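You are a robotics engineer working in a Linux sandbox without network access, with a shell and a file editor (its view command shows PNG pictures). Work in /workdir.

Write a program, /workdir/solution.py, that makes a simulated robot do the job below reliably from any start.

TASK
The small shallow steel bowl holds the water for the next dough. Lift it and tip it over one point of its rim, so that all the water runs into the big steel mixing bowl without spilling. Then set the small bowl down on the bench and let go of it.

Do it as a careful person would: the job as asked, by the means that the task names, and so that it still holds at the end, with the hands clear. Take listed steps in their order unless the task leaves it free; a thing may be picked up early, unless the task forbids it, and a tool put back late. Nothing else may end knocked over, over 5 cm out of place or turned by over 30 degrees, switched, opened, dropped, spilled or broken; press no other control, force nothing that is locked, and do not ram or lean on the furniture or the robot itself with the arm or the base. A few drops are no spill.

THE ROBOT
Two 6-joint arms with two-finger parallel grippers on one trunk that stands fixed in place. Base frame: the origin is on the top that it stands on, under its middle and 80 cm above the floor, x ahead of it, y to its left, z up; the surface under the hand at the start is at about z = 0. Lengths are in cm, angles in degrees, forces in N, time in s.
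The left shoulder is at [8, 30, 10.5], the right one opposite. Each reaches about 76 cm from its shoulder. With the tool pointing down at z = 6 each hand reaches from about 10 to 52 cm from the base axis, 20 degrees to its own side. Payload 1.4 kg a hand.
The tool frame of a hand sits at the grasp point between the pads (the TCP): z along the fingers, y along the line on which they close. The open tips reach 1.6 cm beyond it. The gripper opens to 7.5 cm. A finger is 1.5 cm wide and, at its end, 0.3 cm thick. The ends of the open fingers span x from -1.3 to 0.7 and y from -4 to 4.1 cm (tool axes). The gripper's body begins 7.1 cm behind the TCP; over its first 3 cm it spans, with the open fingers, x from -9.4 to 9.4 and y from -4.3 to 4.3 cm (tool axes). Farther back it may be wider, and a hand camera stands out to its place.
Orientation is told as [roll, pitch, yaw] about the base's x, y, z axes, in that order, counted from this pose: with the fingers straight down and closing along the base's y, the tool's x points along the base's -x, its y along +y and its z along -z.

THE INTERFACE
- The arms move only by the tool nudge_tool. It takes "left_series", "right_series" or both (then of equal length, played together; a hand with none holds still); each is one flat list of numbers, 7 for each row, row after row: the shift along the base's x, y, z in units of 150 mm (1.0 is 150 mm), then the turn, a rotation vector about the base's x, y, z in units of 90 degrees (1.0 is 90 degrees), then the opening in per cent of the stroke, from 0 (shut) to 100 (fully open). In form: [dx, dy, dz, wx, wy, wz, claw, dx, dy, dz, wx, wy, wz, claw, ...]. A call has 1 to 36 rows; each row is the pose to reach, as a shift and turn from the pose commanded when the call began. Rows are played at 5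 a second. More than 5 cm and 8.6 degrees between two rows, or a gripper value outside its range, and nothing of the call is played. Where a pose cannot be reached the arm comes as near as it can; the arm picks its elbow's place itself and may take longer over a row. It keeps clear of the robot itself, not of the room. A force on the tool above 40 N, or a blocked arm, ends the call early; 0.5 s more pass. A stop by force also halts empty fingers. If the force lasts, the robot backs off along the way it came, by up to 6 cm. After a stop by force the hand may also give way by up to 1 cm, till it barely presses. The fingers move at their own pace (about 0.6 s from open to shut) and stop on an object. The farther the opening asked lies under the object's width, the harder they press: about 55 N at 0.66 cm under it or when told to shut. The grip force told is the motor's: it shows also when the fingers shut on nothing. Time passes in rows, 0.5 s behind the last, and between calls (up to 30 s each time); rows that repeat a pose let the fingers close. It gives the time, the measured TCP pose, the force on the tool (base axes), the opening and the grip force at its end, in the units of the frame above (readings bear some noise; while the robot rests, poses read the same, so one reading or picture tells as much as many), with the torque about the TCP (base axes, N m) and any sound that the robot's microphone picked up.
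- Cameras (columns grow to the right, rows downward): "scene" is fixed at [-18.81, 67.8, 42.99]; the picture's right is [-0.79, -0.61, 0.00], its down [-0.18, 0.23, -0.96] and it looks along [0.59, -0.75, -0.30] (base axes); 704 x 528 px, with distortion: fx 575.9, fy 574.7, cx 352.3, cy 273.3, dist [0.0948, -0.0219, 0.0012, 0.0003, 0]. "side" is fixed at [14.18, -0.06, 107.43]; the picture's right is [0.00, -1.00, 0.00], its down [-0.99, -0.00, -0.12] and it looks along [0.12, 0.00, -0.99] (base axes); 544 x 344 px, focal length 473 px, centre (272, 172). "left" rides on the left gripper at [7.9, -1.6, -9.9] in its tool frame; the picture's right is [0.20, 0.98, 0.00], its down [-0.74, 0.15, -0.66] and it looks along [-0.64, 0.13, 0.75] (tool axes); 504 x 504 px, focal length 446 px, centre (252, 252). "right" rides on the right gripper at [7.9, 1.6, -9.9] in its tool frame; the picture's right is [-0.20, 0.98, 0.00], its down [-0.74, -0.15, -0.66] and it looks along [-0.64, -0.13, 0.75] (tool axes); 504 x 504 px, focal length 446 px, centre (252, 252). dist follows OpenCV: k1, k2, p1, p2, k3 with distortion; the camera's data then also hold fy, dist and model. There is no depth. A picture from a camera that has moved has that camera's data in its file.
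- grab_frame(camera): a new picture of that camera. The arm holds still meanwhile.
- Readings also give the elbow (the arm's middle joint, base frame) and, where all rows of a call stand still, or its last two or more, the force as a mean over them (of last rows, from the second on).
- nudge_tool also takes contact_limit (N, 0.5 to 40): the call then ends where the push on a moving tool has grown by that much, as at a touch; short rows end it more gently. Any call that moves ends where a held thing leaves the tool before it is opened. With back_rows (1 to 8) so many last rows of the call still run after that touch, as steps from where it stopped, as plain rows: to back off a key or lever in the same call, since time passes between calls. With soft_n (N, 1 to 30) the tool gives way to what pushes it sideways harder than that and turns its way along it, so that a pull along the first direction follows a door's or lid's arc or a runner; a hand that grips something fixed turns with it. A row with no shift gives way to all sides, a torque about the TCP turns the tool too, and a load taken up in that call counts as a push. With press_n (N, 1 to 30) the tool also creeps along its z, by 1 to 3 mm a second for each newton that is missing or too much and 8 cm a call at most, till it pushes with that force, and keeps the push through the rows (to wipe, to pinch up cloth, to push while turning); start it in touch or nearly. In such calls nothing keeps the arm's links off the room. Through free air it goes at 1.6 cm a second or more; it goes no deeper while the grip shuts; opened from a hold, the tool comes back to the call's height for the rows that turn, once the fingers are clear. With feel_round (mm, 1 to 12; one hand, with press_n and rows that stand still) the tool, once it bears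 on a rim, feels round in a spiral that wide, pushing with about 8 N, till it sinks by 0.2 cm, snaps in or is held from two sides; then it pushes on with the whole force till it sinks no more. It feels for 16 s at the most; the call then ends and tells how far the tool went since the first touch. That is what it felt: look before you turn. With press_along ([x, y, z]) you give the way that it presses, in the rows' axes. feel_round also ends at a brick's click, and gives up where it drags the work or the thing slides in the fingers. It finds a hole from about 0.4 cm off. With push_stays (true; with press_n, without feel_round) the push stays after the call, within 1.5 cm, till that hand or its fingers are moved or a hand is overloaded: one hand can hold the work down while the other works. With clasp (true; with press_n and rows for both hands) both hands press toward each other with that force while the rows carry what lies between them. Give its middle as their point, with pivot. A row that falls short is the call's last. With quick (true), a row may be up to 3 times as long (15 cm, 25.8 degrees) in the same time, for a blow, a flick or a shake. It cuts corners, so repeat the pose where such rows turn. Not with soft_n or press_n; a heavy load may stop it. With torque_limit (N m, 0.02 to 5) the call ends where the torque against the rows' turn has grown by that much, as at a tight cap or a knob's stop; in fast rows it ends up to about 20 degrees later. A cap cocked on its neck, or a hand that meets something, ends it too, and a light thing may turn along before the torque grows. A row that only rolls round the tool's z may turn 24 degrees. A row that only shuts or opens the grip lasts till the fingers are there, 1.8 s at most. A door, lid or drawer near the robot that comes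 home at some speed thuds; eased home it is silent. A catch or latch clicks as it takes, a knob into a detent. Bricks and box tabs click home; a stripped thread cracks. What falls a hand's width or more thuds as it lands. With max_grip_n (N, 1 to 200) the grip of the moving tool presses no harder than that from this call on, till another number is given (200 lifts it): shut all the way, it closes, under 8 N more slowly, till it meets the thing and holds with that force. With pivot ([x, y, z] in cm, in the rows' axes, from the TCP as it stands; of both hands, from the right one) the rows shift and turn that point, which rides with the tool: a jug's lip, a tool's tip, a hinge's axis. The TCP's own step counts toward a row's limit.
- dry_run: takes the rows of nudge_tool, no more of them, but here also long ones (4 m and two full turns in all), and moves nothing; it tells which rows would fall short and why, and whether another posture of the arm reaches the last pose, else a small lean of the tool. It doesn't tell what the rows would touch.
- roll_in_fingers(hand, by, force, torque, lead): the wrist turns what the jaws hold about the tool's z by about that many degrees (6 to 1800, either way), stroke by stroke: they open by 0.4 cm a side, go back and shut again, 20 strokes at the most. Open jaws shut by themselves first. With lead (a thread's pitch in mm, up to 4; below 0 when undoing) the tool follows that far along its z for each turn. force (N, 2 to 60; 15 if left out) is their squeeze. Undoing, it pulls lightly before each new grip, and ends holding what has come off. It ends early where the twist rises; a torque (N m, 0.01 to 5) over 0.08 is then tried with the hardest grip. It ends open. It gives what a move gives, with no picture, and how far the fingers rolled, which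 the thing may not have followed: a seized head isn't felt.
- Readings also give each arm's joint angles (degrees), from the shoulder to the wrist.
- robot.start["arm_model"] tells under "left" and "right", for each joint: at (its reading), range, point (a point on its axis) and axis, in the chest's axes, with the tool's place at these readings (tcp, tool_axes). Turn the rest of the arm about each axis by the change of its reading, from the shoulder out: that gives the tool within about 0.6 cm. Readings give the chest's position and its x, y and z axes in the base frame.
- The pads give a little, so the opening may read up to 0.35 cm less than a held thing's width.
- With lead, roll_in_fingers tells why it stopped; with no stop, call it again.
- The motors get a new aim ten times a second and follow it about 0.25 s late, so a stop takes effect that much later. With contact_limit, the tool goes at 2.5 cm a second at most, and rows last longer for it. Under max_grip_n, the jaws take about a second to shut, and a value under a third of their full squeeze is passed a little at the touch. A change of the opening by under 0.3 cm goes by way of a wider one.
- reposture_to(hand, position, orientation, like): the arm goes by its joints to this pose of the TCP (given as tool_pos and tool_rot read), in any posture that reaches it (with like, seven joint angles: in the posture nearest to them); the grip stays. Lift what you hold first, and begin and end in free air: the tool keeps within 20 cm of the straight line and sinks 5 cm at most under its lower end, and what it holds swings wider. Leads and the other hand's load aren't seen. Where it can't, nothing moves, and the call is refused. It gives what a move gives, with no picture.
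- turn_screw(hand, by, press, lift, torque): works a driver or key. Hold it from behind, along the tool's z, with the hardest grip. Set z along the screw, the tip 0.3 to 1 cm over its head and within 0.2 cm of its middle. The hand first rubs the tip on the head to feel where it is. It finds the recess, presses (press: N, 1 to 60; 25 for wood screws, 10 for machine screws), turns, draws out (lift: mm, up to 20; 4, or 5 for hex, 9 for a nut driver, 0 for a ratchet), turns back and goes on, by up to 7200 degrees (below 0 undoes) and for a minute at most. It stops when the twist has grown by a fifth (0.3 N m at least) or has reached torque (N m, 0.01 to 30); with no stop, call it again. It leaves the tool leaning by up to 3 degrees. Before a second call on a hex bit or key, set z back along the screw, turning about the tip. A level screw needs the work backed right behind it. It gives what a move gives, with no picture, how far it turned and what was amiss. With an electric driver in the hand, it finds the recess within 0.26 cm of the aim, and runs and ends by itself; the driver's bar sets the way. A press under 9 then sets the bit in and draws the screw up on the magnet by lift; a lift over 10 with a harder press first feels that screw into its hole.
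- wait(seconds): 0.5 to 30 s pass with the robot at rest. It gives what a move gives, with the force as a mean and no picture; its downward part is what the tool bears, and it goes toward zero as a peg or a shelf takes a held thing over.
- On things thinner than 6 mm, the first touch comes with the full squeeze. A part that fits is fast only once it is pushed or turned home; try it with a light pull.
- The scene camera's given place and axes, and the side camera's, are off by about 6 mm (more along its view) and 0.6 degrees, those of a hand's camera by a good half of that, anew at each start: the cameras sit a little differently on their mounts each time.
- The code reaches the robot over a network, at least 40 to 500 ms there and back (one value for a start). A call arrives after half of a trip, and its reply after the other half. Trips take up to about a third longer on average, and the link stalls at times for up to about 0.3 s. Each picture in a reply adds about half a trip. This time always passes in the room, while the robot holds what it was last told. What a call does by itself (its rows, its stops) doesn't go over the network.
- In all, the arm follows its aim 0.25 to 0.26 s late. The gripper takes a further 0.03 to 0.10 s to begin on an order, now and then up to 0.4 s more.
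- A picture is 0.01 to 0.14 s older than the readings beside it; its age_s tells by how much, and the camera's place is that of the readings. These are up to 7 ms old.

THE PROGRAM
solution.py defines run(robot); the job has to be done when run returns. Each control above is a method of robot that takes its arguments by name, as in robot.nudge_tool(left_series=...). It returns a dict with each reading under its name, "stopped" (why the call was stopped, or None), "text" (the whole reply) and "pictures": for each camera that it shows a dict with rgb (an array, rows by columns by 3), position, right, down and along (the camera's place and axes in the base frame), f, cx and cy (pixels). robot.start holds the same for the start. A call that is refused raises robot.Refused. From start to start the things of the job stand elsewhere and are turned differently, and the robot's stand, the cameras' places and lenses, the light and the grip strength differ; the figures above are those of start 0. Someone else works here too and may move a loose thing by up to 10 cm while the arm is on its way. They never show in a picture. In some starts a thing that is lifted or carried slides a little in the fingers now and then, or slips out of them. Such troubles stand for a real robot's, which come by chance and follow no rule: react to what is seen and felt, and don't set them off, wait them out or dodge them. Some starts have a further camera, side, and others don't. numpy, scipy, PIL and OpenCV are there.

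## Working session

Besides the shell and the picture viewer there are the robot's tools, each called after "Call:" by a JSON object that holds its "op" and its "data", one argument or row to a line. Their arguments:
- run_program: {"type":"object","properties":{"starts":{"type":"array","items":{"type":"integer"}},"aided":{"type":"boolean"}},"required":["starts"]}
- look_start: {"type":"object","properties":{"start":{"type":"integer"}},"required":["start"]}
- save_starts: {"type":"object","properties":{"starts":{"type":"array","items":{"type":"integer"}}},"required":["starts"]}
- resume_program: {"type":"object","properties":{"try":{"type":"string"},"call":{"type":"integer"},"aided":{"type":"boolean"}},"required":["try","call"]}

Start 0 reads:
time: 0.0
left_tool_pos: [39.8, 29.75, 13.18]
left_tool_rot: [-0.3, 0.0, 0.3]
left_ft_force: [-0.4, -0.7, -0.6]
left_torque: [-0.02, 0.0, -0.02]
left_finger_gap: 7.5
left_grip_force: 0.0
left_joint angles: [0.2, 24.9, 0.0, 72.6, 82.5, 89.7, 0.5]
left_elbow: [18.98, 30.07, 34.52]
right_tool_pos: [39.84, -29.73, 13.09]
right_tool_rot: [0.3, -0.1, -0.3]
right_ft_force: [-0.4, -0.5, 0.9]
right_torque: [0.0, 0.01, -0.01]
right_finger_gap: 7.51
right_grip_force: 0.1
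right_joint angles: [0.2, 24.9, 0.0, 72.7, 82.2, 89.7, 0.5]
right_elbow: [19.02, -30.08, 34.33]
chest position: [-0.01, -0.0, 10.49]
chest axes: [[1.0, 0.0, 0.0], [0.0, 1.0, 0.0], [0.0, 0.0, 1.0]]
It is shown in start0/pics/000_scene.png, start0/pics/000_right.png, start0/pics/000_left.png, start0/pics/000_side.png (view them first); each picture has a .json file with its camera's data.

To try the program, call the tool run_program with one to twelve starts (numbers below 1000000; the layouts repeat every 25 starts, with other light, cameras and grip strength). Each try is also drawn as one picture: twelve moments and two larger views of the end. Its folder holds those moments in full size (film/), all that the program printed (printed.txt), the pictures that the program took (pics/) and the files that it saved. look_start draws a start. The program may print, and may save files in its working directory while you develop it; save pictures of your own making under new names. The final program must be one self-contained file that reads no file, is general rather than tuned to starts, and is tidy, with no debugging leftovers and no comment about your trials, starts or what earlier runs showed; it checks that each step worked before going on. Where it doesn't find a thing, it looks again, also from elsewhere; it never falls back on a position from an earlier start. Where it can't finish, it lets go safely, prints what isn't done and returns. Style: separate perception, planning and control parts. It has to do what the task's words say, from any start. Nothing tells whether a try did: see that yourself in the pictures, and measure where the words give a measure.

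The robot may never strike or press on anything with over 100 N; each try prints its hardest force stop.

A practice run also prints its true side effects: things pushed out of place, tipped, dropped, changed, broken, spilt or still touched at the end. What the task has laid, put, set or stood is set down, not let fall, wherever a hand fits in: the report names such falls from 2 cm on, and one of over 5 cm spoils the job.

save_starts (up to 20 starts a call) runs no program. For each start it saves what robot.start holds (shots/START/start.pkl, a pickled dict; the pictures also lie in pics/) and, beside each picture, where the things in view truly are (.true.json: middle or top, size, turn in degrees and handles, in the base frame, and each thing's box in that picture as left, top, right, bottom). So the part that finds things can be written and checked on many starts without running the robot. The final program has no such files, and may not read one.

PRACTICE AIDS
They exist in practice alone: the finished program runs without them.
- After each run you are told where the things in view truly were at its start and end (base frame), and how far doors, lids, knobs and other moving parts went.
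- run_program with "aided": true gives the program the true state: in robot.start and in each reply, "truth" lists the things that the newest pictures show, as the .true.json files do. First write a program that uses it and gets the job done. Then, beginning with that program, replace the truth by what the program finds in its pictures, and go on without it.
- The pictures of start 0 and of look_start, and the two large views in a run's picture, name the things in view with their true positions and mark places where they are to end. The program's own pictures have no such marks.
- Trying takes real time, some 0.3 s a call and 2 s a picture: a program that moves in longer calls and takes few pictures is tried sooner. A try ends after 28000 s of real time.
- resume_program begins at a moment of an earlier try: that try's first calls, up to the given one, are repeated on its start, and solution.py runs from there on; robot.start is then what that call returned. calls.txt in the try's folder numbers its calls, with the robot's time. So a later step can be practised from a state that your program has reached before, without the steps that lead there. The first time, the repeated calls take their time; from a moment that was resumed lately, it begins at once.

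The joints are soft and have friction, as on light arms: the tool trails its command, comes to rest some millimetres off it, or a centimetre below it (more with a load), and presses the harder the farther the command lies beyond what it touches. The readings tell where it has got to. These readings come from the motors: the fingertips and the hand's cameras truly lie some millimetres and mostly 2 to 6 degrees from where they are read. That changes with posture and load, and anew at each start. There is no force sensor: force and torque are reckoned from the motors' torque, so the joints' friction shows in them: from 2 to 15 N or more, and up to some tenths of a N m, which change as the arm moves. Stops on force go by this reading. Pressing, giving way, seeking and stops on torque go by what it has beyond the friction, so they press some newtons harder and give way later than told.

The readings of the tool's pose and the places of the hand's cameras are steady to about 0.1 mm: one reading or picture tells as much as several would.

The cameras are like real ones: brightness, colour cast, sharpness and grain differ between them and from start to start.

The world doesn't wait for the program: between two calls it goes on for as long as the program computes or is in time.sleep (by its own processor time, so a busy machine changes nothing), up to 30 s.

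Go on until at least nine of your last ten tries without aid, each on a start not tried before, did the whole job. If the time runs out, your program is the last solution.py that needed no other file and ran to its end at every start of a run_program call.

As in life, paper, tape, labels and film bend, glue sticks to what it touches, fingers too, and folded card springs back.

```bash
cd /workdir; ls -laR . | head -60; cat start0/pics/*.json; nproc; python3 -c "import numpy, scipy, cv2, PIL; print(numpy.__version__, scipy.__version__, cv2.__version__)"
```

```text
.:
total 16
drwxr-xr-x  4 agent agent 4096 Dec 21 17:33 .
drwxr-xr-x 22 root  root  4096 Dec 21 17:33 ..
drwxr-xr-x  2 agent agent 4096 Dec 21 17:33 pics
drwxr-xr-x  3 agent agent 4096 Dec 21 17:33 start0

./pics:
total 8
drwxr-xr-x 2 agent agent 4096 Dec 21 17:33 .
drwxr-xr-x 4 agent agent 4096 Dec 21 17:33 ..

./start0:
total 12
drwxr-xr-x 3 agent agent 4096 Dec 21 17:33 .
drwxr-xr-x 4 agent agent 4096 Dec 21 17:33 ..
drwxr-xr-x 2 agent agent 4096 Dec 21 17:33 pics

./start0/pics:
total 1288
drwxr-xr-x 2 agent agent   4096 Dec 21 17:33 .
drwxr-xr-x 3 agent agent   4096 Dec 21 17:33 ..
-rw-r--r-- 1 agent agent    191 Jan  1  1970 000_left.json
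-rw-r--r-- 1 agent agent 287732 Jan  1  1970 000_left.png
-rw-r--r-- 1 agent agent    195 Jan  1  1970 000_right.json
-rw-r--r-- 1 agent agent 262832 Jan  1  1970 000_right.png
-rw-r--r-- 1 agent agent    273 Jan  1  1970 000_scene.json
-rw-r--r-- 1 agent agent 449858 Jan  1  1970 000_scene.png
-rw-r--r-- 1 agent agent    192 Jan  1  1970 000_side.json
-rw-r--r-- 1 agent agent 282660 Jan  1  1970 000_side.png
{"position": [31.87, 28.04, 23.18], "right": [-0.2086, 0.978, -0.0043], "down": [0.7369, 0.16, 0.6567], "along": [0.643, 0.1337, -0.754], "f": 445.5, "cx": 252.0, "cy": 252.0, "age_s": 0.021}{"position": [31.95, -28.06, 23.07], "right": [0.2068, 0.9784, 0.007], "down": [0.736, -0.1602, 0.6577], "along": [0.6446, -0.1309, -0.7532], "f": 445.5, "cx": 252.0, "cy": 252.0, "age_s": 0.029}{"position": [-18.81, 67.8, 42.99], "right": [-0.7887, -0.6147, 0.0], "down": [-0.1815, 0.2329, -0.9554], "along": [0.5873, -0.7536, -0.2953], "f": 575.9, "cx": 352.3, "cy": 273.3, "fy": 574.7, "dist": [0.0948, -0.0219, 0.0012, 0.0003, 0], "model": "radial", "age_s": 0.06}{"position": [14.18, -0.06, 107.43], "right": [0.0045, -1.0, 0.0], "down": [-0.9929, -0.0045, -0.1185], "along": [0.1185, 0.0005, -0.993], "f": 472.6, "cx": 272.0, "cy": 172.0, "age_s": 0.077}2
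2.3.5 1.16.1 4.12.0
```

View /workdir/start0/pics/000_scene.png

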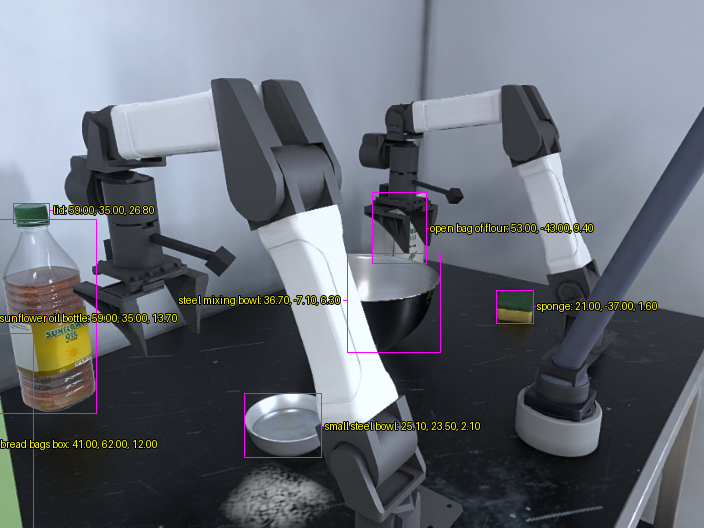

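View /workdir/start0/pics/000_right.png

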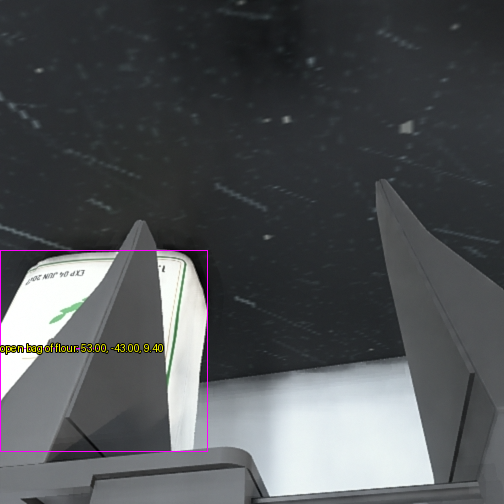

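View /workdir/start0/pics/000_left.png

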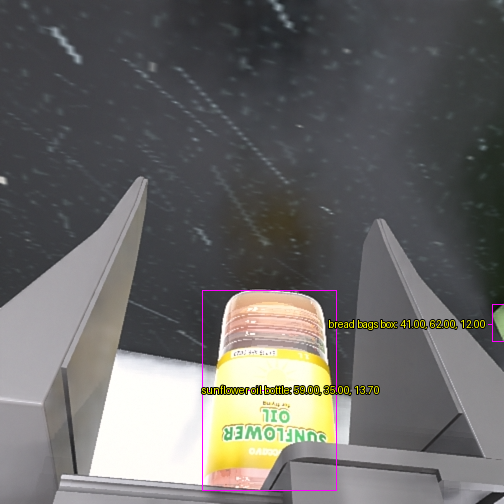

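View /workdir/start0/pics/000_side.png

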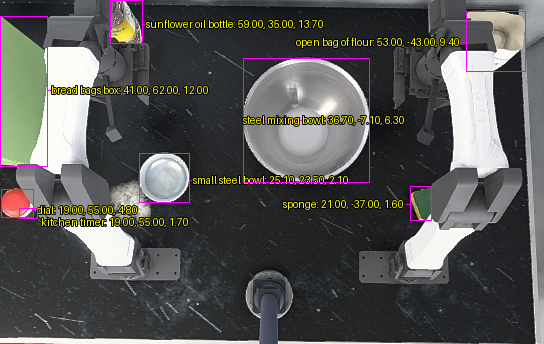

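Call:
{"op": "save_starts", "data": {
  "starts": [0,1,2,3,4,5,6,7,8,9,10,11,12,13,14,15,16,17,18,19]
}}

```text
shots/0: start.pkl, pics/000_scene.true.json, pics/000_right.true.json, pics/000_left.true.json, pics/000_side.true.json
shots/1: start.pkl, pics/000_scene.true.json, pics/000_right.true.json, pics/000_left.true.json, pics/000_side.true.json
shots/2: start.pkl, pics/000_scene.true.json, pics/000_right.true.json, pics/000_left.true.json, pics/000_side.true.json
shots/3: start.pkl, pics/000_scene.true.json, pics/000_right.true.json, pics/000_left.true.json, pics/000_side.true.json
shots/4: start.pkl, pics/000_scene.true.json, pics/000_right.true.json, pics/000_left.true.json, pics/000_side.true.json
shots/5: start.pkl, pics/000_scene.true.json, pics/000_right.true.json, pics/000_left.true.json, pics/000_side.true.json
shots/6: start.pkl, pics/000_scene.true.json, pics/000_right.true.json, pics/000_left.true.json, pics/000_side.true.json
shots/7: start.pkl, pics/000_scene.true.json, pics/000_right.true.json, pics/000_left.true.json, pics/000_side.true.json
shots/8: start.pkl, pics/000_scene.true.json, pics/000_right.true.json, pics/000_left.true.json, pics/000_side.true.json
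shots/9: start.pkl, pics/000_scene.true.json, pics/000_right.true.json, pics/000_left.true.json, pics/000_side.true.json
shots/10: start.pkl, pics/000_scene.true.json, pics/000_right.true.json, pics/000_left.true.json, pics/000_side.true.json
shots/11: start.pkl, pics/000_scene.true.json, pics/000_right.true.json, pics/000_left.true.json, pics/000_side.true.json
shots/12: start.pkl, pics/000_scene.true.json, pics/000_right.true.json, pics/000_left.true.json, pics/000_side.true.json
shots/13: start.pkl, pics/000_scene.true.json, pics/000_right.true.json, pics/000_left.true.json, pics/000_side.true.json
shots/14: start.pkl, pics/000_scene.true.json, pics/000_right.true.json, pics/000_left.true.json, pics/000_side.true.json
shots/15: start.pkl, pics/000_scene.true.json, pics/000_right.true.json, pics/000_left.true.json, pics/000_side.true.json
start 16: the simulator could not run this start; take another
shots/17: start.pkl, pics/000_scene.true.json, pics/000_right.true.json, pics/000_left.true.json, pics/000_side.true.json
shots/18: start.pkl, pics/000_scene.true.json, pics/000_right.true.json, pics/000_left.true.json, pics/000_side.true.json
shots/19: start.pkl, pics/000_scene.true.json, pics/000_right.true.json, pics/000_left.true.json, pics/000_side.true.json
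```

```bash
cd /workdir; ls -R shots/0 shots/1; cat shots/0/pics/000_scene.true.json; echo; python3 -c "
import pickle
d=pickle.load(open('shots/0/start.pkl','rb'))
for k,v in d.items():
    if k=='pictures':
        for c,p in v.items(): print(c,{a:(b if a!='rgb' else b.shape) for a,b in p.items()})
    else: print(k,':',v)
"
```

```text
shots/0:
pics
start.pkl

shots/0/pics:
000_left.json
000_left.png
000_left.true.json
000_right.json
000_right.png
000_right.true.json
000_scene.json
000_scene.png
000_scene.true.json
000_side.json
000_side.png
000_side.true.json

shots/1:
pics
start.pkl

shots/1/pics:
000_left.json
000_left.png
000_left.true.json
000_right.json
000_right.png
000_right.true.json
000_scene.json
000_scene.png
000_scene.true.json
000_side.json
000_side.png
000_side.true.json
{"time_s": 0.0, "things": [{"name": "small steel bowl", "centre": [25.1, 23.5, 2.1], "size": [11.0, 10.7, 4.1], "yaw": 38.0, "tilt": 0, "foot_top_z": [0.0, 4.1], "box": [244, 393, 321, 457]}, {"name": "steel mixing bowl", "centre": [36.7, -7.1, 6.3], "size": [26.0, 25.6, 12.5], "yaw": -143.0, "tilt": 0, "foot_top_z": [0.0, 12.5], "box": [347, 253, 440, 352]}, {"name": "open bag of flour", "centre": [53.0, -43.0, 9.4], "size": [12.1, 8.1, 18.8], "yaw": -98.0, "tilt": 0, "foot_top_z": [0.0, 18.8], "box": [372, 192, 426, 263]}, {"name": "sunflower oil bottle", "centre": [59.0, 35.0, 13.7], "size": [8.0, 8.0, 27.3], "yaw": -80.0, "tilt": 0, "foot_top_z": [0.0, 27.3], "box": [-1, 219, 96, 413]}, {"name": "sponge", "centre": [21.0, -37.0, 1.6], "corners": [[25.3, -40.2, 0.3], [22.3, -31.8, 0.3], [16.7, -33.8, 1.7], [19.7, -42.2, 2.9]], "top_z": 3.2, "box": [496, 290, 533, 323]}, {"name": "lid", "centre": [59.0, 35.0, 26.8], "size": [3.7, 3.7, 1.8], "yaw": -80.0, "tilt": 0, "foot_top_z": [25.9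, 27.7], "box": [13, 203, 49, 223]}, {"name": "bread bags box", "centre": [41.0, 62.0, 12.0], "size": [20.0, 26.0, 24.0], "yaw": -94.0, "tilt": 0, "foot_top_z": [0.0, 24.0], "box": [-29, 333, 33, 558]}, {"name": "dial", "centre": [19.0, 55.0, 4.8], "moves": "turns", "axis": [0.0, 0.0, -1.0], "pivot": [19.0, 55.0, 3.9], "now": 0.0, "shut_open": [0.0, 355.0]}, {"name": "kitchen timer", "centre": [19.0, 55.0, 1.7], "size": [6.2, 6.2, 3.4], "yaw": -90.0, "tilt": 0, "foot_top_z": [0.0, 3.5]}]}
stopped : None
text : time: 0.0
left_tool_pos: [39.8, 29.75, 13.18]
left_tool_rot: [-0.3, 0.0, 0.3]
left_ft_force: [-0.4, -0.7, -0.6]
left_torque: [-0.02, 0.0, -0.02]
left_finger_gap: 7.5
left_grip_force: 0.0
left_joint angles: [0.2, 24.9, 0.0, 72.6, 82.5, 89.7, 0.5]
left_elbow: [18.98, 30.07, 34.52]
right_tool_pos: [39.84, -29.73, 13.09]
right_tool_rot: [0.3, -0.1, -0.3]
right_ft_force: [-0.4, -0.5, 0.9]
right_torque: [0.0, 0.01, -0.01]
right_finger_gap: 7.51
right_grip_force: 0.1
right_joint angles: [0.2, 24.9, 0.0, 72.7, 82.2, 89.7, 0.5]
right_elbow: [19.02, -30.08, 34.33]
chest position: [-0.01, -0.0, 10.49]
chest axes: [[1.0, 0.0, 0.0], [0.0, 1.0, 0.0], [0.0, 0.0, 1.0]]
time : 0.0
left_tool_pos : [39.8, 29.75, 13.18]
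left_tool_rot : [-0.3, 0.0, 0.3]
left_ft_force : [-0.4, -0.7, -0.6]
left_torque : [-0.02, 0.0, -0.02]
left_finger_gap : 7.5
left_grip_force : 0.0
left_joint angles : [0.2, 24.9, 0.0, 72.6, 82.5, 89.7, 0.5]
left_elbow : [18.98, 30.07, 34.52]
right_tool_pos : [39.84, -29.73, 13.09]
right_tool_rot : [0.3, -0.1, -0.3]
right_ft_force : [-0.4, -0.5, 0.9]
right_torque : [0.0, 0.01, -0.01]
right_finger_gap : 7.51
right_grip_force : 0.1
right_joint angles : [0.2, 24.9, 0.0, 72.7, 82.2, 89.7, 0.5]
right_elbow : [19.02, -30.08, 34.33]
chest position : [-0.01, -0.0, 10.49]
chest axes : [[1.0, 0.0, 0.0], [0.0, 1.0, 0.0], [0.0, 0.0, 1.0]]
scene {'position': array([-18.81,  67.8 ,  42.99]), 'right': array([-0.7887, -0.6147,  0.    ]), 'down': array([-0.1815,  0.2329, -0.9554]), 'along': array([ 0.5873, -0.7536, -0.2953]), 'f': 575.9, 'cx': 352.3, 'cy': 273.3, 'fy': 574.7, 'dist': array([ 0.0948, -0.0219,  0.0012,  0.0003,  0.    ]), 'model': 'radial', 'age_s': 0.06, 'rgb': (528, 704, 3)}
right {'position': array([ 31.95, -28.06,  23.07]), 'right': array([0.2068, 0.9784, 0.007 ]), 'down': array([ 0.736 , -0.1602,  0.6577]), 'along': array([ 0.6446, -0.1309, -0.7532]), 'f': 445.5, 'cx': 252.0, 'cy': 252.0, 'age_s': 0.029, 'rgb': (504, 504, 3)}
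left {'position': array([31.87, 28.04, 23.18]), 'right': array([-0.2086,  0.978 , -0.0043]), 'down': array([0.7369, 0.16  , 0.6567]), 'along': array([ 0.643 ,  0.1337, -0.754 ]), 'f': 445.5, 'cx': 252.0, 'cy': 252.0, 'age_s': 0.021, 'rgb': (504, 504, 3)}
side {'position': array([ 1.4180e+01, -6.0000e-02,  1.0743e+02]), 'right': array([ 0.0045, -1.    ,  0.    ]), 'down': array([-0.9929, -0.0045, -0.1185]), 'along': array([ 1.185e-01,  5.000e-04, -9.930e-01]), 'f': 472.6, 'cx': 272.0, 'cy': 172.0, 'age_s': 0.077, 'rgb': (344, 544, 3)}
arm_model : {'left': {'at': [0.22, 24.89, 0.0, 72.62, 82.47, 89.72, 0.5], 'range': [[-148.0, 173.0], [-88.0, 118.0], [0.0, 0.0], [2.0, 175.0], [-88.0, 88.0], [2.0, 178.0], [-118.0, 118.0]], 'point': [[6.0, 30.0, -4.09], [8.0, 29.99, 0.0], [8.0, 29.99, 0.0], [19.11, 29.95, 23.95], [44.18, 29.85, 26.7], [48.14, 29.84, 19.3], [44.19, 29.84, 15.77]], 'axis': [[0.0, 0.0, -1.0], [0.0038, 1.0, 0.0], [0.0, 0.0, 0.0], [0.0038, 1.0, 0.0], [0.0038, 1.0, 0.0], [1.0, -0.0038, 0.0006], [-0.0005, 0.0049, 1.0]], 'slides': [False, False, False, False, False, False, False], 'tcp': [39.8, 29.75, 2.67], 'tool_axes': [[-1.0, -0.005, -0.0005], [-0.005, 1.0, -0.0049], [0.0005, -0.0049, -1.0]]}, 'right': {'at': [0.24, 24.9, 0.0, 72.72, 82.23, 89.69, 0.5], 'range': [[-148.0, 173.0], [-88.0, 118.0], [0.0, 0.0], [2.0, 175.0], [-88.0, 88.0], [2.0, 178.0], [-118.0, 118.0]], 'point': [[6.0, -30.0, -4.09], [8.0, -29.99, 0.0], [8.0, -29.99, 0.0], [19.12, -29.94, 23.95], [44.2, -29.83, 26.65], [48.17, -29.82, 19.26], [44.22, -29.82, 15.72]], 'axis': [[0.0, 0.0, 1.0], [-0.0043, 1.0, 0.0], [0.0, 0.0, 0.0], [-0.0043, 1.0, 0.0], [-0.0043, 1.0, 0.0], [-1.0, -0.0043, -0.0025], [0.0025, 0.0055, -1.0]], 'slides': [False, False, False, False, False, False, False], 'tcp': [39.86, -29.73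, 2.6], 'tool_axes': [[-1.0, 0.0045, -0.0025], [0.0045, 1.0, 0.0055], [0.0025, 0.0055, -1.0]]}}
```

Call:
{"op": "save_starts", "data": {
  "starts": [20,21,22,23,24,41,25,26,27,28,29,30,31,32,33,34,35,36,37,38]
}}

```text
shots/20: start.pkl, pics/000_scene.true.json, pics/000_right.true.json, pics/000_left.true.json, pics/000_side.true.json
shots/21: start.pkl, pics/000_scene.true.json, pics/000_right.true.json, pics/000_left.true.json, pics/000_side.true.json
shots/22: start.pkl, pics/000_scene.true.json, pics/000_right.true.json, pics/000_left.true.json, pics/000_side.true.json
shots/23: start.pkl, pics/000_scene.true.json, pics/000_right.true.json, pics/000_left.true.json, pics/000_side.true.json
shots/24: start.pkl, pics/000_scene.true.json, pics/000_right.true.json, pics/000_left.true.json, pics/000_side.true.json
start 41: the simulator could not run this start; take another
shots/25: start.pkl, pics/000_scene.true.json, pics/000_right.true.json, pics/000_left.true.json, pics/000_side.true.json
shots/26: start.pkl, pics/000_scene.true.json, pics/000_right.true.json, pics/000_left.true.json, pics/000_side.true.json
shots/27: start.pkl, pics/000_scene.true.json, pics/000_right.true.json, pics/000_left.true.json, pics/000_side.true.json
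shots/28: start.pkl, pics/000_scene.true.json, pics/000_right.true.json, pics/000_left.true.json, pics/000_side.true.json
shots/29: start.pkl, pics/000_scene.true.json, pics/000_right.true.json, pics/000_left.true.json, pics/000_side.true.json
shots/30: start.pkl, pics/000_scene.true.json, pics/000_right.true.json, pics/000_left.true.json, pics/000_side.true.json
shots/31: start.pkl, pics/000_scene.true.json, pics/000_right.true.json, pics/000_left.true.json, pics/000_side.true.json
shots/32: start.pkl, pics/000_scene.true.json, pics/000_right.true.json, pics/000_left.true.json, pics/000_side.true.json
shots/33: start.pkl, pics/000_scene.true.json, pics/000_right.true.json, pics/000_left.true.json, pics/000_side.true.json
shots/34: start.pkl, pics/000_scene.true.json, pics/000_right.true.json, pics/000_left.true.json, pics/000_side.true.json
shots/35: start.pkl, pics/000_scene.true.json, pics/000_right.true.json, pics/000_left.true.json, pics/000_side.true.json
shots/36: start.pkl, pics/000_scene.true.json, pics/000_right.true.json, pics/000_left.true.json, pics/000_side.true.json
shots/37: start.pkl, pics/000_scene.true.json, pics/000_right.true.json, pics/000_left.true.json, pics/000_side.true.json
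shots/38: start.pkl, pics/000_scene.true.json, pics/000_right.true.json, pics/000_left.true.json, pics/000_side.true.json
```

```bash
cd /workdir; cat > summ.py <<'E'
import pickle, json, glob, os, numpy as np
for s in sorted(int(x) for x in os.listdir('shots')):
    if not os.path.exists(f'shots/{s}/start.pkl'): continue
    d=pickle.load(open(f'shots/{s}/start.pkl','rb'))
    th={}
    for f in glob.glob(f'shots/{s}/pics/*.true.json'):
        for t in json.load(open(f))['things']: th[t['name']]=t
    a=th.get('small steel bowl'); b=th.get('steel mixing bowl')
    sc=d['pictures']['scene']
    print(s, list(d['pictures']), a and (a['centre'],a['size']), b and (b['centre'],b['size']), sc['position'], sc['rgb'].shape, d['left_tool_pos'], d['right_tool_pos'], d['chest position'])
    print('     ', [(n[:12],t['centre']) for n,t in th.items() if 'bowl' not in n and n not in('lid','dial')])
E
python3 summ.py
```

```text
0 ['scene', 'right', 'left', 'side'] ([25.1, 23.5, 2.1], [11.0, 10.7, 4.1]) ([36.7, -7.1, 6.3], [26.0, 25.6, 12.5]) [-18.81  67.8   42.99] (528, 704, 3) [39.8, 29.75, 13.18] [39.84, -29.73, 13.09] [-0.01, -0.0, 10.49]
      [('open bag of ', [53.0, -43.0, 9.4]), ('sunflower oi', [59.0, 35.0, 13.7]), ('sponge', [21.0, -37.0, 1.6]), ('bread bags b', [41.0, 62.0, 12.0]), ('kitchen time', [19.0, 55.0, 1.7])]
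1 ['scene', 'right', 'left', 'side'] ([38.3, 33.4, 2.1], [11.0, 10.7, 4.1]) ([22.6, 1.0, 6.3], [26.0, 25.6, 12.5]) [-34.76  61.06  53.48] (528, 704, 3) [39.88, 29.76, 12.33] [38.92, -21.96, 13.11] [-0.0, -0.01, 10.51]
      [('open bag of ', [53.0, -33.0, 9.4]), ('sponge', [21.0, -27.0, 1.6]), ('sunflower oi', [59.0, 45.0, 13.7]), ('bread bags b', [41.0, 72.0, 12.0]), ('kitchen time', [19.0, 65.0, 1.7])]
2 ['scene', 'right', 'left', 'side'] ([20.3, 18.5, 2.1], [11.0, 10.7, 4.1]) ([31.0, -15.2, 6.3], [26.0, 25.6, 12.5]) [  1.4   -9.2  108.63] (528, 704, 3) [39.71, 29.76, 13.18] [39.93, -29.84, 13.06] [0.01, 0.01, 10.51]
      [('sunflower oi', [59.0, 30.0, 13.7]), ('open bag of ', [53.0, -48.0, 9.4]), ('sponge', [21.0, -42.0, 1.6]), ('bread bags b', [41.0, 57.0, 12.0]), ('kitchen time', [19.0, 50.0, 1.7])]
3 ['scene', 'right', 'left', 'side'] ([30.6, 29.1, 2.1], [11.0, 10.7, 4.1]) ([27.5, -7.0, 6.3], [26.0, 25.6, 12.5]) [-34.01  93.91  71.92] (528, 704, 3) [39.7, 29.74, 13.2] [39.89, -29.77, 13.1] [0.02, -0.01, 10.51]
      [('open bag of ', [53.0, -43.0, 9.4]), ('sunflower oi', [59.0, 35.0, 13.7]), ('sponge', [21.0, -37.0, 1.6]), ('bread bags b', [41.0, 62.0, 12.0])]
4 ['scene', 'right', 'left', 'side'] ([35.0, 24.9, 2.1], [11.0, 10.7, 4.1]) ([29.5, -15.9, 6.5], [26.0, 25.6, 12.5]) [-8.   74.48 44.41] (528, 704, 3) [39.99, 29.7, 11.81] [39.81, -29.83, 13.17] [-0.01, 0.01, 10.52]
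      [('sunflower oi', [59.0, 30.0, 13.7]), ('open bag of ', [53.0, -48.0, 9.4]), ('sponge', [21.0, -42.0, 1.6]), ('bread bags b', [41.0, 57.0, 12.0])]
5 ['scene', 'right', 'left', 'side'] ([35.0, 29.0, 2.1], [11.0, 10.7, 4.1]) ([29.4, -5.1, 6.3], [26.0, 25.6, 12.5]) [-35.11  52.17  54.16] (528, 704, 3) [39.9, 29.7, 13.12] [38.96, -21.91, 13.08] [0.01, 0.02, 10.5]
      [('open bag of ', [53.0, -38.0, 9.4]), ('sunflower oi', [59.0, 40.0, 13.7]), ('sponge', [21.0, -32.0, 1.6])]
6 ['scene', 'right', 'left', 'side'] ([27.4, 21.5, 2.1], [11.0, 10.7, 4.1]) ([22.4, -5.9, 6.3], [26.0, 25.6, 12.5]) [-23.04  69.36  40.49] (528, 704, 3) [39.94, 29.73, 12.24] [39.8, -29.78, 13.1] [-0.01, -0.01, 10.49]
      [('open bag of ', [53.0, -43.0, 9.4]), ('sunflower oi', [59.0, 35.0, 13.7]), ('sponge', [21.0, -37.0, 1.6]), ('bread bags b', [41.0, 62.0, 12.0]), ('kitchen time', [19.0, 55.0, 1.7])]
7 ['scene', 'right', 'left', 'side'] ([21.6, 24.9, 2.1], [11.0, 10.7, 4.1]) ([25.4, -6.9, 6.3], [26.0, 25.6, 12.5]) [-45.81  97.19  45.06] (528, 704, 3) [39.93, 29.69, 12.0] [39.77, -29.76, 13.11] [-0.0, 0.01, 10.5]
      [('open bag of ', [53.0, -43.0, 9.4]), ('sunflower oi', [59.0, 35.0, 13.7]), ('sponge', [21.0, -37.0, 1.6]), ('bread bags b', [41.0, 62.0, 12.0]), ('kitchen time', [19.0, 55.0, 1.7])]
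8 ['scene', 'right', 'left', 'side'] ([31.5, 25.8, 2.1], [11.0, 10.7, 4.1]) ([34.4, -0.4, 6.3], [26.0, 25.6, 12.5]) [-29.04  58.02  38.96] (528, 704, 3) [39.78, 29.74, 13.2] [39.9, -29.76, 13.08] [-0.01, 0.01, 10.5]
      [('open bag of ', [53.0, -43.0, 9.4]), ('sunflower oi', [59.0, 35.0, 13.7]), ('sponge', [21.0, -37.0, 1.6]), ('bread bags b', [41.0, 62.0, 12.0])]
9 ['scene', 'right', 'left', 'side'] ([23.3, 35.4, 2.1], [11.0, 10.7, 4.1]) ([35.8, 2.5, 6.3], [26.0, 25.6, 12.5]) [23.36 93.28 43.36] (528, 704, 3) [39.87, 29.73, 12.56] [38.7, -21.98, 13.13] [-0.0, -0.0, 10.49]
      [('open bag of ', [53.0, -33.0, 9.4]), ('sponge', [21.0, -27.0, 1.6]), ('sunflower oi', [59.0, 45.0, 13.7]), ('bread bags b', [41.0, 72.0, 12.0]), ('kitchen time', [19.0, 65.0, 1.7])]
10 ['scene', 'right', 'left', 'side'] ([21.2, 34.9, 2.1], [11.0, 10.7, 4.1]) ([22.9, -2.8, 6.3], [26.0, 25.6, 12.5]) [-22.5   76.51  45.51] (528, 704, 3) [39.87, 29.73, 13.3] [38.7, -21.96, 13.18] [0.01, -0.01, 10.49]
      [('open bag of ', [53.0, -33.0, 9.4]), ('sponge', [21.0, -27.0, 1.6]), ('sunflower oi', [59.0, 45.0, 13.7]), ('bread bags b', [41.0, 72.0, 12.0])]
11 ['scene', 'right', 'left', 'side'] ([25.6, 31.3, 2.1], [11.0, 10.7, 4.1]) ([36.8, -7.7, 6.3], [26.0, 25.6, 12.5]) [-37.59  58.98  36.84] (528, 704, 3) [39.8, 29.71, 13.19] [39.75, -29.75, 13.12] [0.01, 0.01, 10.49]
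      [('open bag of ', [53.0, -43.0, 9.4]), ('sunflower oi', [59.0, 35.0, 13.7]), ('sponge', [21.0, -37.0, 1.6]), ('kitchen time', [19.0, 55.0, 1.7])]
12 ['scene', 'right', 'left', 'side'] ([38.0, 34.4, 2.1], [11.0, 10.7, 4.1]) ([21.1, -2.7, 6.3], [26.0, 25.6, 12.5]) [-33.91  70.45  36.49] (528, 704, 3) [39.7, 29.73, 13.23] [38.89, -21.98, 13.12] [0.01, 0.01, 10.5]
      [('open bag of ', [53.0, -33.0, 9.4]), ('sponge', [21.0, -27.0, 1.6]), ('sunflower oi', [59.0, 45.0, 13.7])]
13 ['scene', 'right', 'left', 'side'] ([36.9, 30.9, 2.1], [11.0, 10.7, 4.1]) ([31.1, -3.5, 6.3], [26.0, 25.6, 12.5]) [-20.35  71.05  44.51] (528, 704, 3) [39.88, 29.72, 13.32] [39.73, -29.75, 13.19] [-0.01, -0.0, 10.51]
      [('open bag of ', [53.0, -43.0, 9.4]), ('sunflower oi', [59.0, 35.0, 13.7]), ('sponge', [21.0, -37.0, 1.6]), ('bread bags b', [41.0, 62.0, 12.0])]
14 ['scene', 'right', 'left', 'side'] ([29.6, 23.0, 2.1], [11.0, 10.7, 4.1]) ([30.7, -10.2, 6.3], [26.0, 25.6, 12.5]) [18.51 76.91 49.89] (528, 704, 3) [39.84, 29.76, 13.34] [39.79, -29.76, 13.09] [0.01, -0.01, 10.51]
      [('sunflower oi', [54.0, 35.0, 13.7]), ('open bag of ', [48.0, -43.0, 9.4]), ('sponge', [16.0, -37.0, 1.6]), ('bread bags b', [36.0, 62.0, 12.0]), ('kitchen time', [14.0, 55.0, 1.7])]
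15 ['scene', 'right', 'left', 'side'] ([29.7, 16.9, 2.1], [11.0, 10.7, 4.1]) ([27.0, -14.2, 6.3], [26.0, 25.6, 12.5]) [-21.94 105.92  49.37] (528, 704, 3) [39.99, 29.7, 11.28] [39.64, -29.73, 13.12] [0.0, -0.01, 10.51]
      [('open bag of ', [53.0, -43.0, 9.4]), ('sunflower oi', [59.0, 35.0, 13.7]), ('sponge', [21.0, -37.0, 1.6]), ('bread bags b', [41.0, 62.0, 12.0]), ('kitchen time', [19.0, 55.0, 1.7])]
17 ['scene', 'right', 'left', 'side'] ([35.3, 27.7, 2.1], [11.0, 10.7, 4.1]) ([31.5, -1.1, 6.3], [26.0, 25.6, 12.5]) [-29.05  60.49  40.  ] (528, 704, 3) [39.86, 29.71, 12.88] [38.91, -21.9, 13.11] [-0.0, 0.01, 10.5]
      [('open bag of ', [53.0, -33.0, 9.4]), ('sponge', [21.0, -27.0, 1.6]), ('sunflower oi', [59.0, 45.0, 13.7]), ('bread bags b', [41.0, 72.0, 12.0])]
18 ['scene', 'right', 'left', 'side'] ([21.9, 25.9, 2.1], [11.0, 10.7, 4.1]) ([23.9, -5.4, 6.3], [26.0, 25.6, 12.5]) [-13.16  73.07  49.32] (528, 704, 3) [39.86, 29.7, 13.15] [38.87, -21.92, 13.1] [0.01, 0.0, 10.51]
      [('open bag of ', [53.0, -33.0, 9.4]), ('sponge', [21.0, -27.0, 1.6]), ('sunflower oi', [59.0, 45.0, 13.7]), ('bread bags b', [41.0, 72.0, 12.0]), ('kitchen time', [19.0, 65.0, 1.7])]
19 ['scene', 'right', 'left', 'side'] ([24.0, 41.6, 2.1], [11.0, 10.7, 4.1]) ([26.6, 0.0, 6.3], [26.0, 25.6, 12.5]) [-66.22  86.13  66.58] (528, 704, 3) [15.86, 53.93, 13.52] [38.9, -21.89, 13.11] [-0.02, 0.02, 10.49]
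      [('kitchen time', [19.0, 65.0, 1.7]), ('open bag of ', [53.0, -33.0, 9.4]), ('sponge', [21.0, -27.0, 1.6]), ('bread bags b', [41.0, 72.0, 12.0]), ('sunflower oi', [59.0, 45.0, 13.7])]
20 ['scene', 'right', 'left', 'side'] ([25.7, 23.3, 2.1], [11.0, 10.7, 4.1]) ([32.6, -1.7, 6.3], [26.0, 25.6, 12.5]) [-41.25  86.01  68.56] (528, 704, 3) [39.97, 29.73, 11.7] [38.83, -21.94, 13.12] [-0.01, 0.01, 10.5]
      [('sunflower oi', [59.0, 40.0, 13.7]), ('open bag of ', [53.0, -38.0, 9.4]), ('sponge', [21.0, -32.0, 1.6]), ('bread bags b', [41.0, 67.0, 12.0])]
21 ['scene', 'right', 'left', 'side'] ([24.3, 28.3, 2.1], [11.0, 10.7, 4.1]) ([23.0, -9.1, 6.3], [26.0, 25.6, 12.5]) [-36.37  62.39  39.49] (528, 704, 3) [39.74, 29.73, 13.14] [39.92, -29.72, 13.08] [-0.0, 0.0, 10.5]
      [('sunflower oi', [59.0, 30.0, 13.7]), ('open bag of ', [53.0, -48.0, 9.4]), ('sponge', [21.0, -42.0, 1.6]), ('bread bags b', [41.0, 57.0, 12.0])]
22 ['scene', 'right', 'left', 'side'] ([34.7, 34.5, 2.1], [11.0, 10.7, 4.1]) ([29.3, -0.8, 6.3], [26.0, 25.6, 12.5]) [-21.17  73.46  42.46] (528, 704, 3) [39.88, 29.76, 12.39] [38.88, -21.93, 13.1] [0.01, -0.0, 10.51]
      [('open bag of ', [53.0, -33.0, 9.4]), ('sponge', [21.0, -27.0, 1.6]), ('sunflower oi', [59.0, 45.0, 13.7]), ('bread bags b', [41.0, 72.0, 12.0])]
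23 ['scene', 'right', 'left', 'side'] ([37.0, 39.0, 2.1], [11.0, 10.7, 4.1]) ([25.1, -3.0, 6.3], [26.0, 25.6, 12.5]) [-42.56  59.49  47.87] (528, 704, 3) [39.69, 29.73, 13.2] [38.85, -21.95, 13.11] [-0.01, 0.01, 10.51]
      [('open bag of ', [53.0, -33.0, 9.4]), ('sponge', [21.0, -27.0, 1.6]), ('sunflower oi', [59.0, 45.0, 13.7])]
24 ['scene', 'right', 'left', 'side'] ([27.4, 24.3, 2.1], [11.0, 10.7, 4.1]) ([34.3, -2.4, 6.3], [26.0, 25.6, 12.5]) [15.71 79.95 43.16] (528, 704, 3) [39.97, 29.72, 12.65] [39.98, -29.7, 13.07] [-0.0, -0.0, 10.5]
      [('sunflower oi', [54.0, 35.0, 13.7]), ('open bag of ', [48.0, -43.0, 9.4]), ('sponge', [16.0, -37.0, 1.6]), ('bread bags b', [36.0, 62.0, 12.0])]
25 ['scene', 'right', 'left', 'side'] ([25.1, 23.5, 2.1], [11.0, 10.7, 4.1]) ([36.7, -7.1, 6.3], [26.0, 25.6, 12.5]) [-18.34  65.06  51.93] (528, 704, 3) [39.78, 29.76, 13.16] [39.84, -29.74, 13.11] [-0.01, 0.01, 10.52]
      [('open bag of ', [53.0, -43.0, 9.4]), ('sunflower oi', [59.0, 35.0, 13.7]), ('sponge', [21.0, -37.0, 1.6]), ('bread bags b', [41.0, 62.0, 12.0])]
26 ['scene', 'right', 'left', 'side'] ([38.3, 33.4, 2.1], [11.0, 10.7, 4.1]) ([22.6, 1.0, 6.3], [26.0, 25.6, 12.5]) [-33.15  65.27  48.34] (528, 704, 3) [39.92, 29.75, 12.33] [38.93, -21.99, 13.1] [0.0, 0.01, 10.53]
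      [('open bag of ', [53.0, -33.0, 9.4]), ('sponge', [21.0, -27.0, 1.6]), ('sunflower oi', [59.0, 45.0, 13.7]), ('bread bags b', [41.0, 72.0, 12.0]), ('kitchen time', [19.0, 65.0, 1.7])]
27 ['scene', 'right', 'left', 'side'] ([20.3, 18.5, 2.1], [11.0, 10.7, 4.1]) ([31.0, -15.2, 6.3], [26.0, 25.6, 12.5]) [-23.46 142.31  84.4 ] (528, 704, 3) [39.68, 29.74, 13.2] [39.86, -29.8, 13.07] [0.01, 0.03, 10.52]
      [('sunflower oi', [59.0, 30.0, 13.7]), ('open bag of ', [53.0, -48.0, 9.4]), ('sponge', [21.0, -42.0, 1.6]), ('bread bags b', [41.0, 57.0, 12.0]), ('kitchen time', [19.0, 50.0, 1.7])]
28 ['scene', 'right', 'left', 'side'] ([30.6, 29.1, 2.1], [11.0, 10.7, 4.1]) ([27.5, -7.0, 6.3], [26.0, 25.6, 12.5]) [-56.91  86.46  42.4 ] (528, 704, 3) [39.74, 29.75, 13.22] [39.86, -29.75, 13.1] [0.01, 0.0, 10.49]
      [('open bag of ', [53.0, -43.0, 9.4]), ('sunflower oi', [59.0, 35.0, 13.7]), ('sponge', [21.0, -37.0, 1.6]), ('bread bags b', [41.0, 62.0, 12.0]), ('kitchen time', [19.0, 55.0, 1.7])]
29 ['scene', 'right', 'left', 'side'] ([35.0, 24.9, 2.1], [11.0, 10.7, 4.1]) ([30.4, -16.0, 6.3], [26.0, 25.6, 12.5]) [-17.73  68.89  47.76] (528, 704, 3) [39.97, 29.72, 11.83] [39.93, -29.8, 13.09] [0.02, -0.0, 10.5]
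      [('sunflower oi', [59.0, 30.0, 13.7]), ('open bag of ', [53.0, -48.0, 9.4]), ('sponge', [21.0, -42.0, 1.6]), ('bread bags b', [41.0, 57.0, 12.0])]
30 ['scene', 'right', 'left', 'side'] ([35.0, 29.0, 2.1], [11.0, 10.7, 4.1]) ([29.4, -5.1, 6.3], [26.0, 25.6, 12.5]) [-12.06  74.84  49.  ] (528, 704, 3) [39.87, 29.72, 13.12] [38.99, -21.9, 13.06] [-0.01, 0.01, 10.5]
      [('open bag of ', [53.0, -38.0, 9.4]), ('sunflower oi', [59.0, 40.0, 13.7]), ('sponge', [21.0, -32.0, 1.6]), ('bread bags b', [41.0, 67.0, 12.0]), ('kitchen time', [19.0, 60.0, 1.7])]
31 ['scene', 'right', 'left', 'side'] ([27.4, 21.5, 2.1], [11.0, 10.7, 4.1]) ([22.4, -5.9, 6.3], [26.0, 25.6, 12.5]) [-10.33  73.58  48.37] (528, 704, 3) [39.95, 29.72, 12.22] [39.75, -29.78, 13.13] [-0.0, 0.01, 10.51]
      [('open bag of ', [53.0, -43.0, 9.4]), ('sunflower oi', [59.0, 35.0, 13.7]), ('sponge', [21.0, -37.0, 1.6]), ('bread bags b', [41.0, 62.0, 12.0])]
32 ['scene', 'right', 'left', 'side'] ([21.6, 24.9, 2.1], [11.0, 10.7, 4.1]) ([25.4, -6.9, 6.3], [26.0, 25.6, 12.5]) [-15.62  75.33  37.15] (528, 704, 3) [39.95, 29.71, 12.03] [39.8, -29.76, 13.11] [-0.01, -0.0, 10.51]
      [('open bag of ', [53.0, -43.0, 9.4]), ('sunflower oi', [59.0, 35.0, 13.7]), ('sponge', [21.0, -37.0, 1.6]), ('bread bags b', [41.0, 62.0, 12.0])]
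33 ['scene', 'right', 'left', 'side'] ([31.5, 25.8, 2.1], [11.0, 10.7, 4.1]) ([34.4, -0.4, 6.3], [26.0, 25.6, 12.5]) [-23.42  62.64  41.88] (528, 704, 3) [39.8, 29.74, 13.2] [39.87, -29.76, 13.11] [-0.0, 0.01, 10.5]
      [('open bag of ', [53.0, -43.0, 9.4]), ('sunflower oi', [59.0, 35.0, 13.7]), ('sponge', [21.0, -37.0, 1.6]), ('bread bags b', [41.0, 62.0, 12.0])]
34 ['scene', 'right', 'left', 'side'] ([23.3, 35.4, 2.1], [11.0, 10.7, 4.1]) ([35.8, 2.5, 6.3], [26.0, 25.6, 12.5]) [-32.04  66.53  46.56] (528, 704, 3) [39.87, 29.74, 12.53] [38.72, -21.96, 13.1] [-0.0, -0.02, 10.49]
      [('open bag of ', [53.0, -33.0, 9.4]), ('sponge', [21.0, -27.0, 1.6]), ('sunflower oi', [59.0, 45.0, 13.7])]
35 ['scene', 'right', 'left', 'side'] ([21.2, 34.9, 2.1], [11.0, 10.7, 4.1]) ([22.9, -2.8, 6.3], [26.0, 25.6, 12.5]) [-29.11  70.96  47.88] (528, 704, 3) [39.86, 29.7, 13.28] [38.72, -21.99, 13.18] [0.0, -0.0, 10.48]
      [('open bag of ', [53.0, -33.0, 9.4]), ('sponge', [21.0, -27.0, 1.6]), ('sunflower oi', [59.0, 45.0, 13.7]), ('bread bags b', [41.0, 72.0, 12.0])]
36 ['scene', 'right', 'left', 'side'] ([25.6, 31.3, 2.1], [11.0, 10.7, 4.1]) ([36.8, -7.7, 6.3], [26.0, 25.6, 12.5]) [-37.34  55.87  47.35] (528, 704, 3) [39.79, 29.71, 13.19] [39.72, -29.75, 13.12] [0.01, -0.01, 10.5]
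      [('open bag of ', [53.0, -43.0, 9.4]), ('sunflower oi', [59.0, 35.0, 13.7]), ('sponge', [21.0, -37.0, 1.6]), ('bread bags b', [41.0, 62.0, 12.0])]
37 ['scene', 'right', 'left', 'side'] ([38.0, 34.4, 2.1], [11.0, 10.7, 4.1]) ([21.1, -2.7, 6.3], [26.0, 25.6, 12.5]) [-36.21  63.    51.63] (528, 704, 3) [39.69, 29.74, 13.24] [38.91, -21.97, 13.1] [0.01, 0.01, 10.5]
      [('open bag of ', [53.0, -33.0, 9.4]), ('sponge', [21.0, -27.0, 1.6]), ('sunflower oi', [59.0, 45.0, 13.7])]
38 ['scene', 'right', 'left', 'side'] ([36.9, 30.9, 2.1], [11.0, 10.7, 4.1]) ([31.1, -3.5, 6.3], [26.0, 25.6, 12.5]) [-21.05  67.34  53.2 ] (528, 704, 3) [39.87, 29.71, 13.31] [39.77, -29.77, 13.17] [-0.01, 0.01, 10.49]
      [('open bag of ', [53.0, -43.0, 9.4]), ('sunflower oi', [59.0, 35.0, 13.7]), ('sponge', [21.0, -37.0, 1.6]), ('bread bags b', [41.0, 62.0, 12.0])]
```

```bash
cd /workdir; mkdir -p v; cat > mont.py <<'E'
import sys, cv2, numpy as np, os
def mont(files, out, cols, w=None, labels=None):
    ims=[cv2.imread(f) if isinstance(f,str) else f for f in files]
    w=w or ims[0].shape[1]
    ims=[cv2.resize(i,(w,int(i.shape[0]*w/i.shape[1])),interpolation=cv2.INTER_AREA) for i in ims]
    h=max(i.shape[0] for i in ims)
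    rows=(len(ims)+cols-1)//cols
    M=np.zeros((rows*h,cols*w,3),np.uint8)
    for k,i in enumerate(ims):
        i=i.copy()
        if labels: cv2.putText(i,str(labels[k]),(4,18),0,0.6,(0,255,255),2)
        M[k//cols*h:k//cols*h+i.shape[0],k%cols*w:k%cols*w+w]=i
    cv2.imwrite(out,M)
if __name__=='__main__':
    mont(sys.argv[4:],sys.argv[1],int(sys.argv[2]),int(sys.argv[3]),[os.path.basename(f)[:-4] for f in sys.argv[4:]])
E
python3 -c "
from mont import *
S=[s for s in range(0,13)][:12]
mont([f'shots/{s}/pics/000_scene.png' for s in S],'v/a.png',4,480,S)
S=[s for s in range(0,39) if os.path.exists(f'shots/{s}/pics/000_side.png')][:16]
mont([f'shots/{s}/pics/000_side.png' for s in S],'v/b.png',4,480,S)
"
```

```text
(no output)
```

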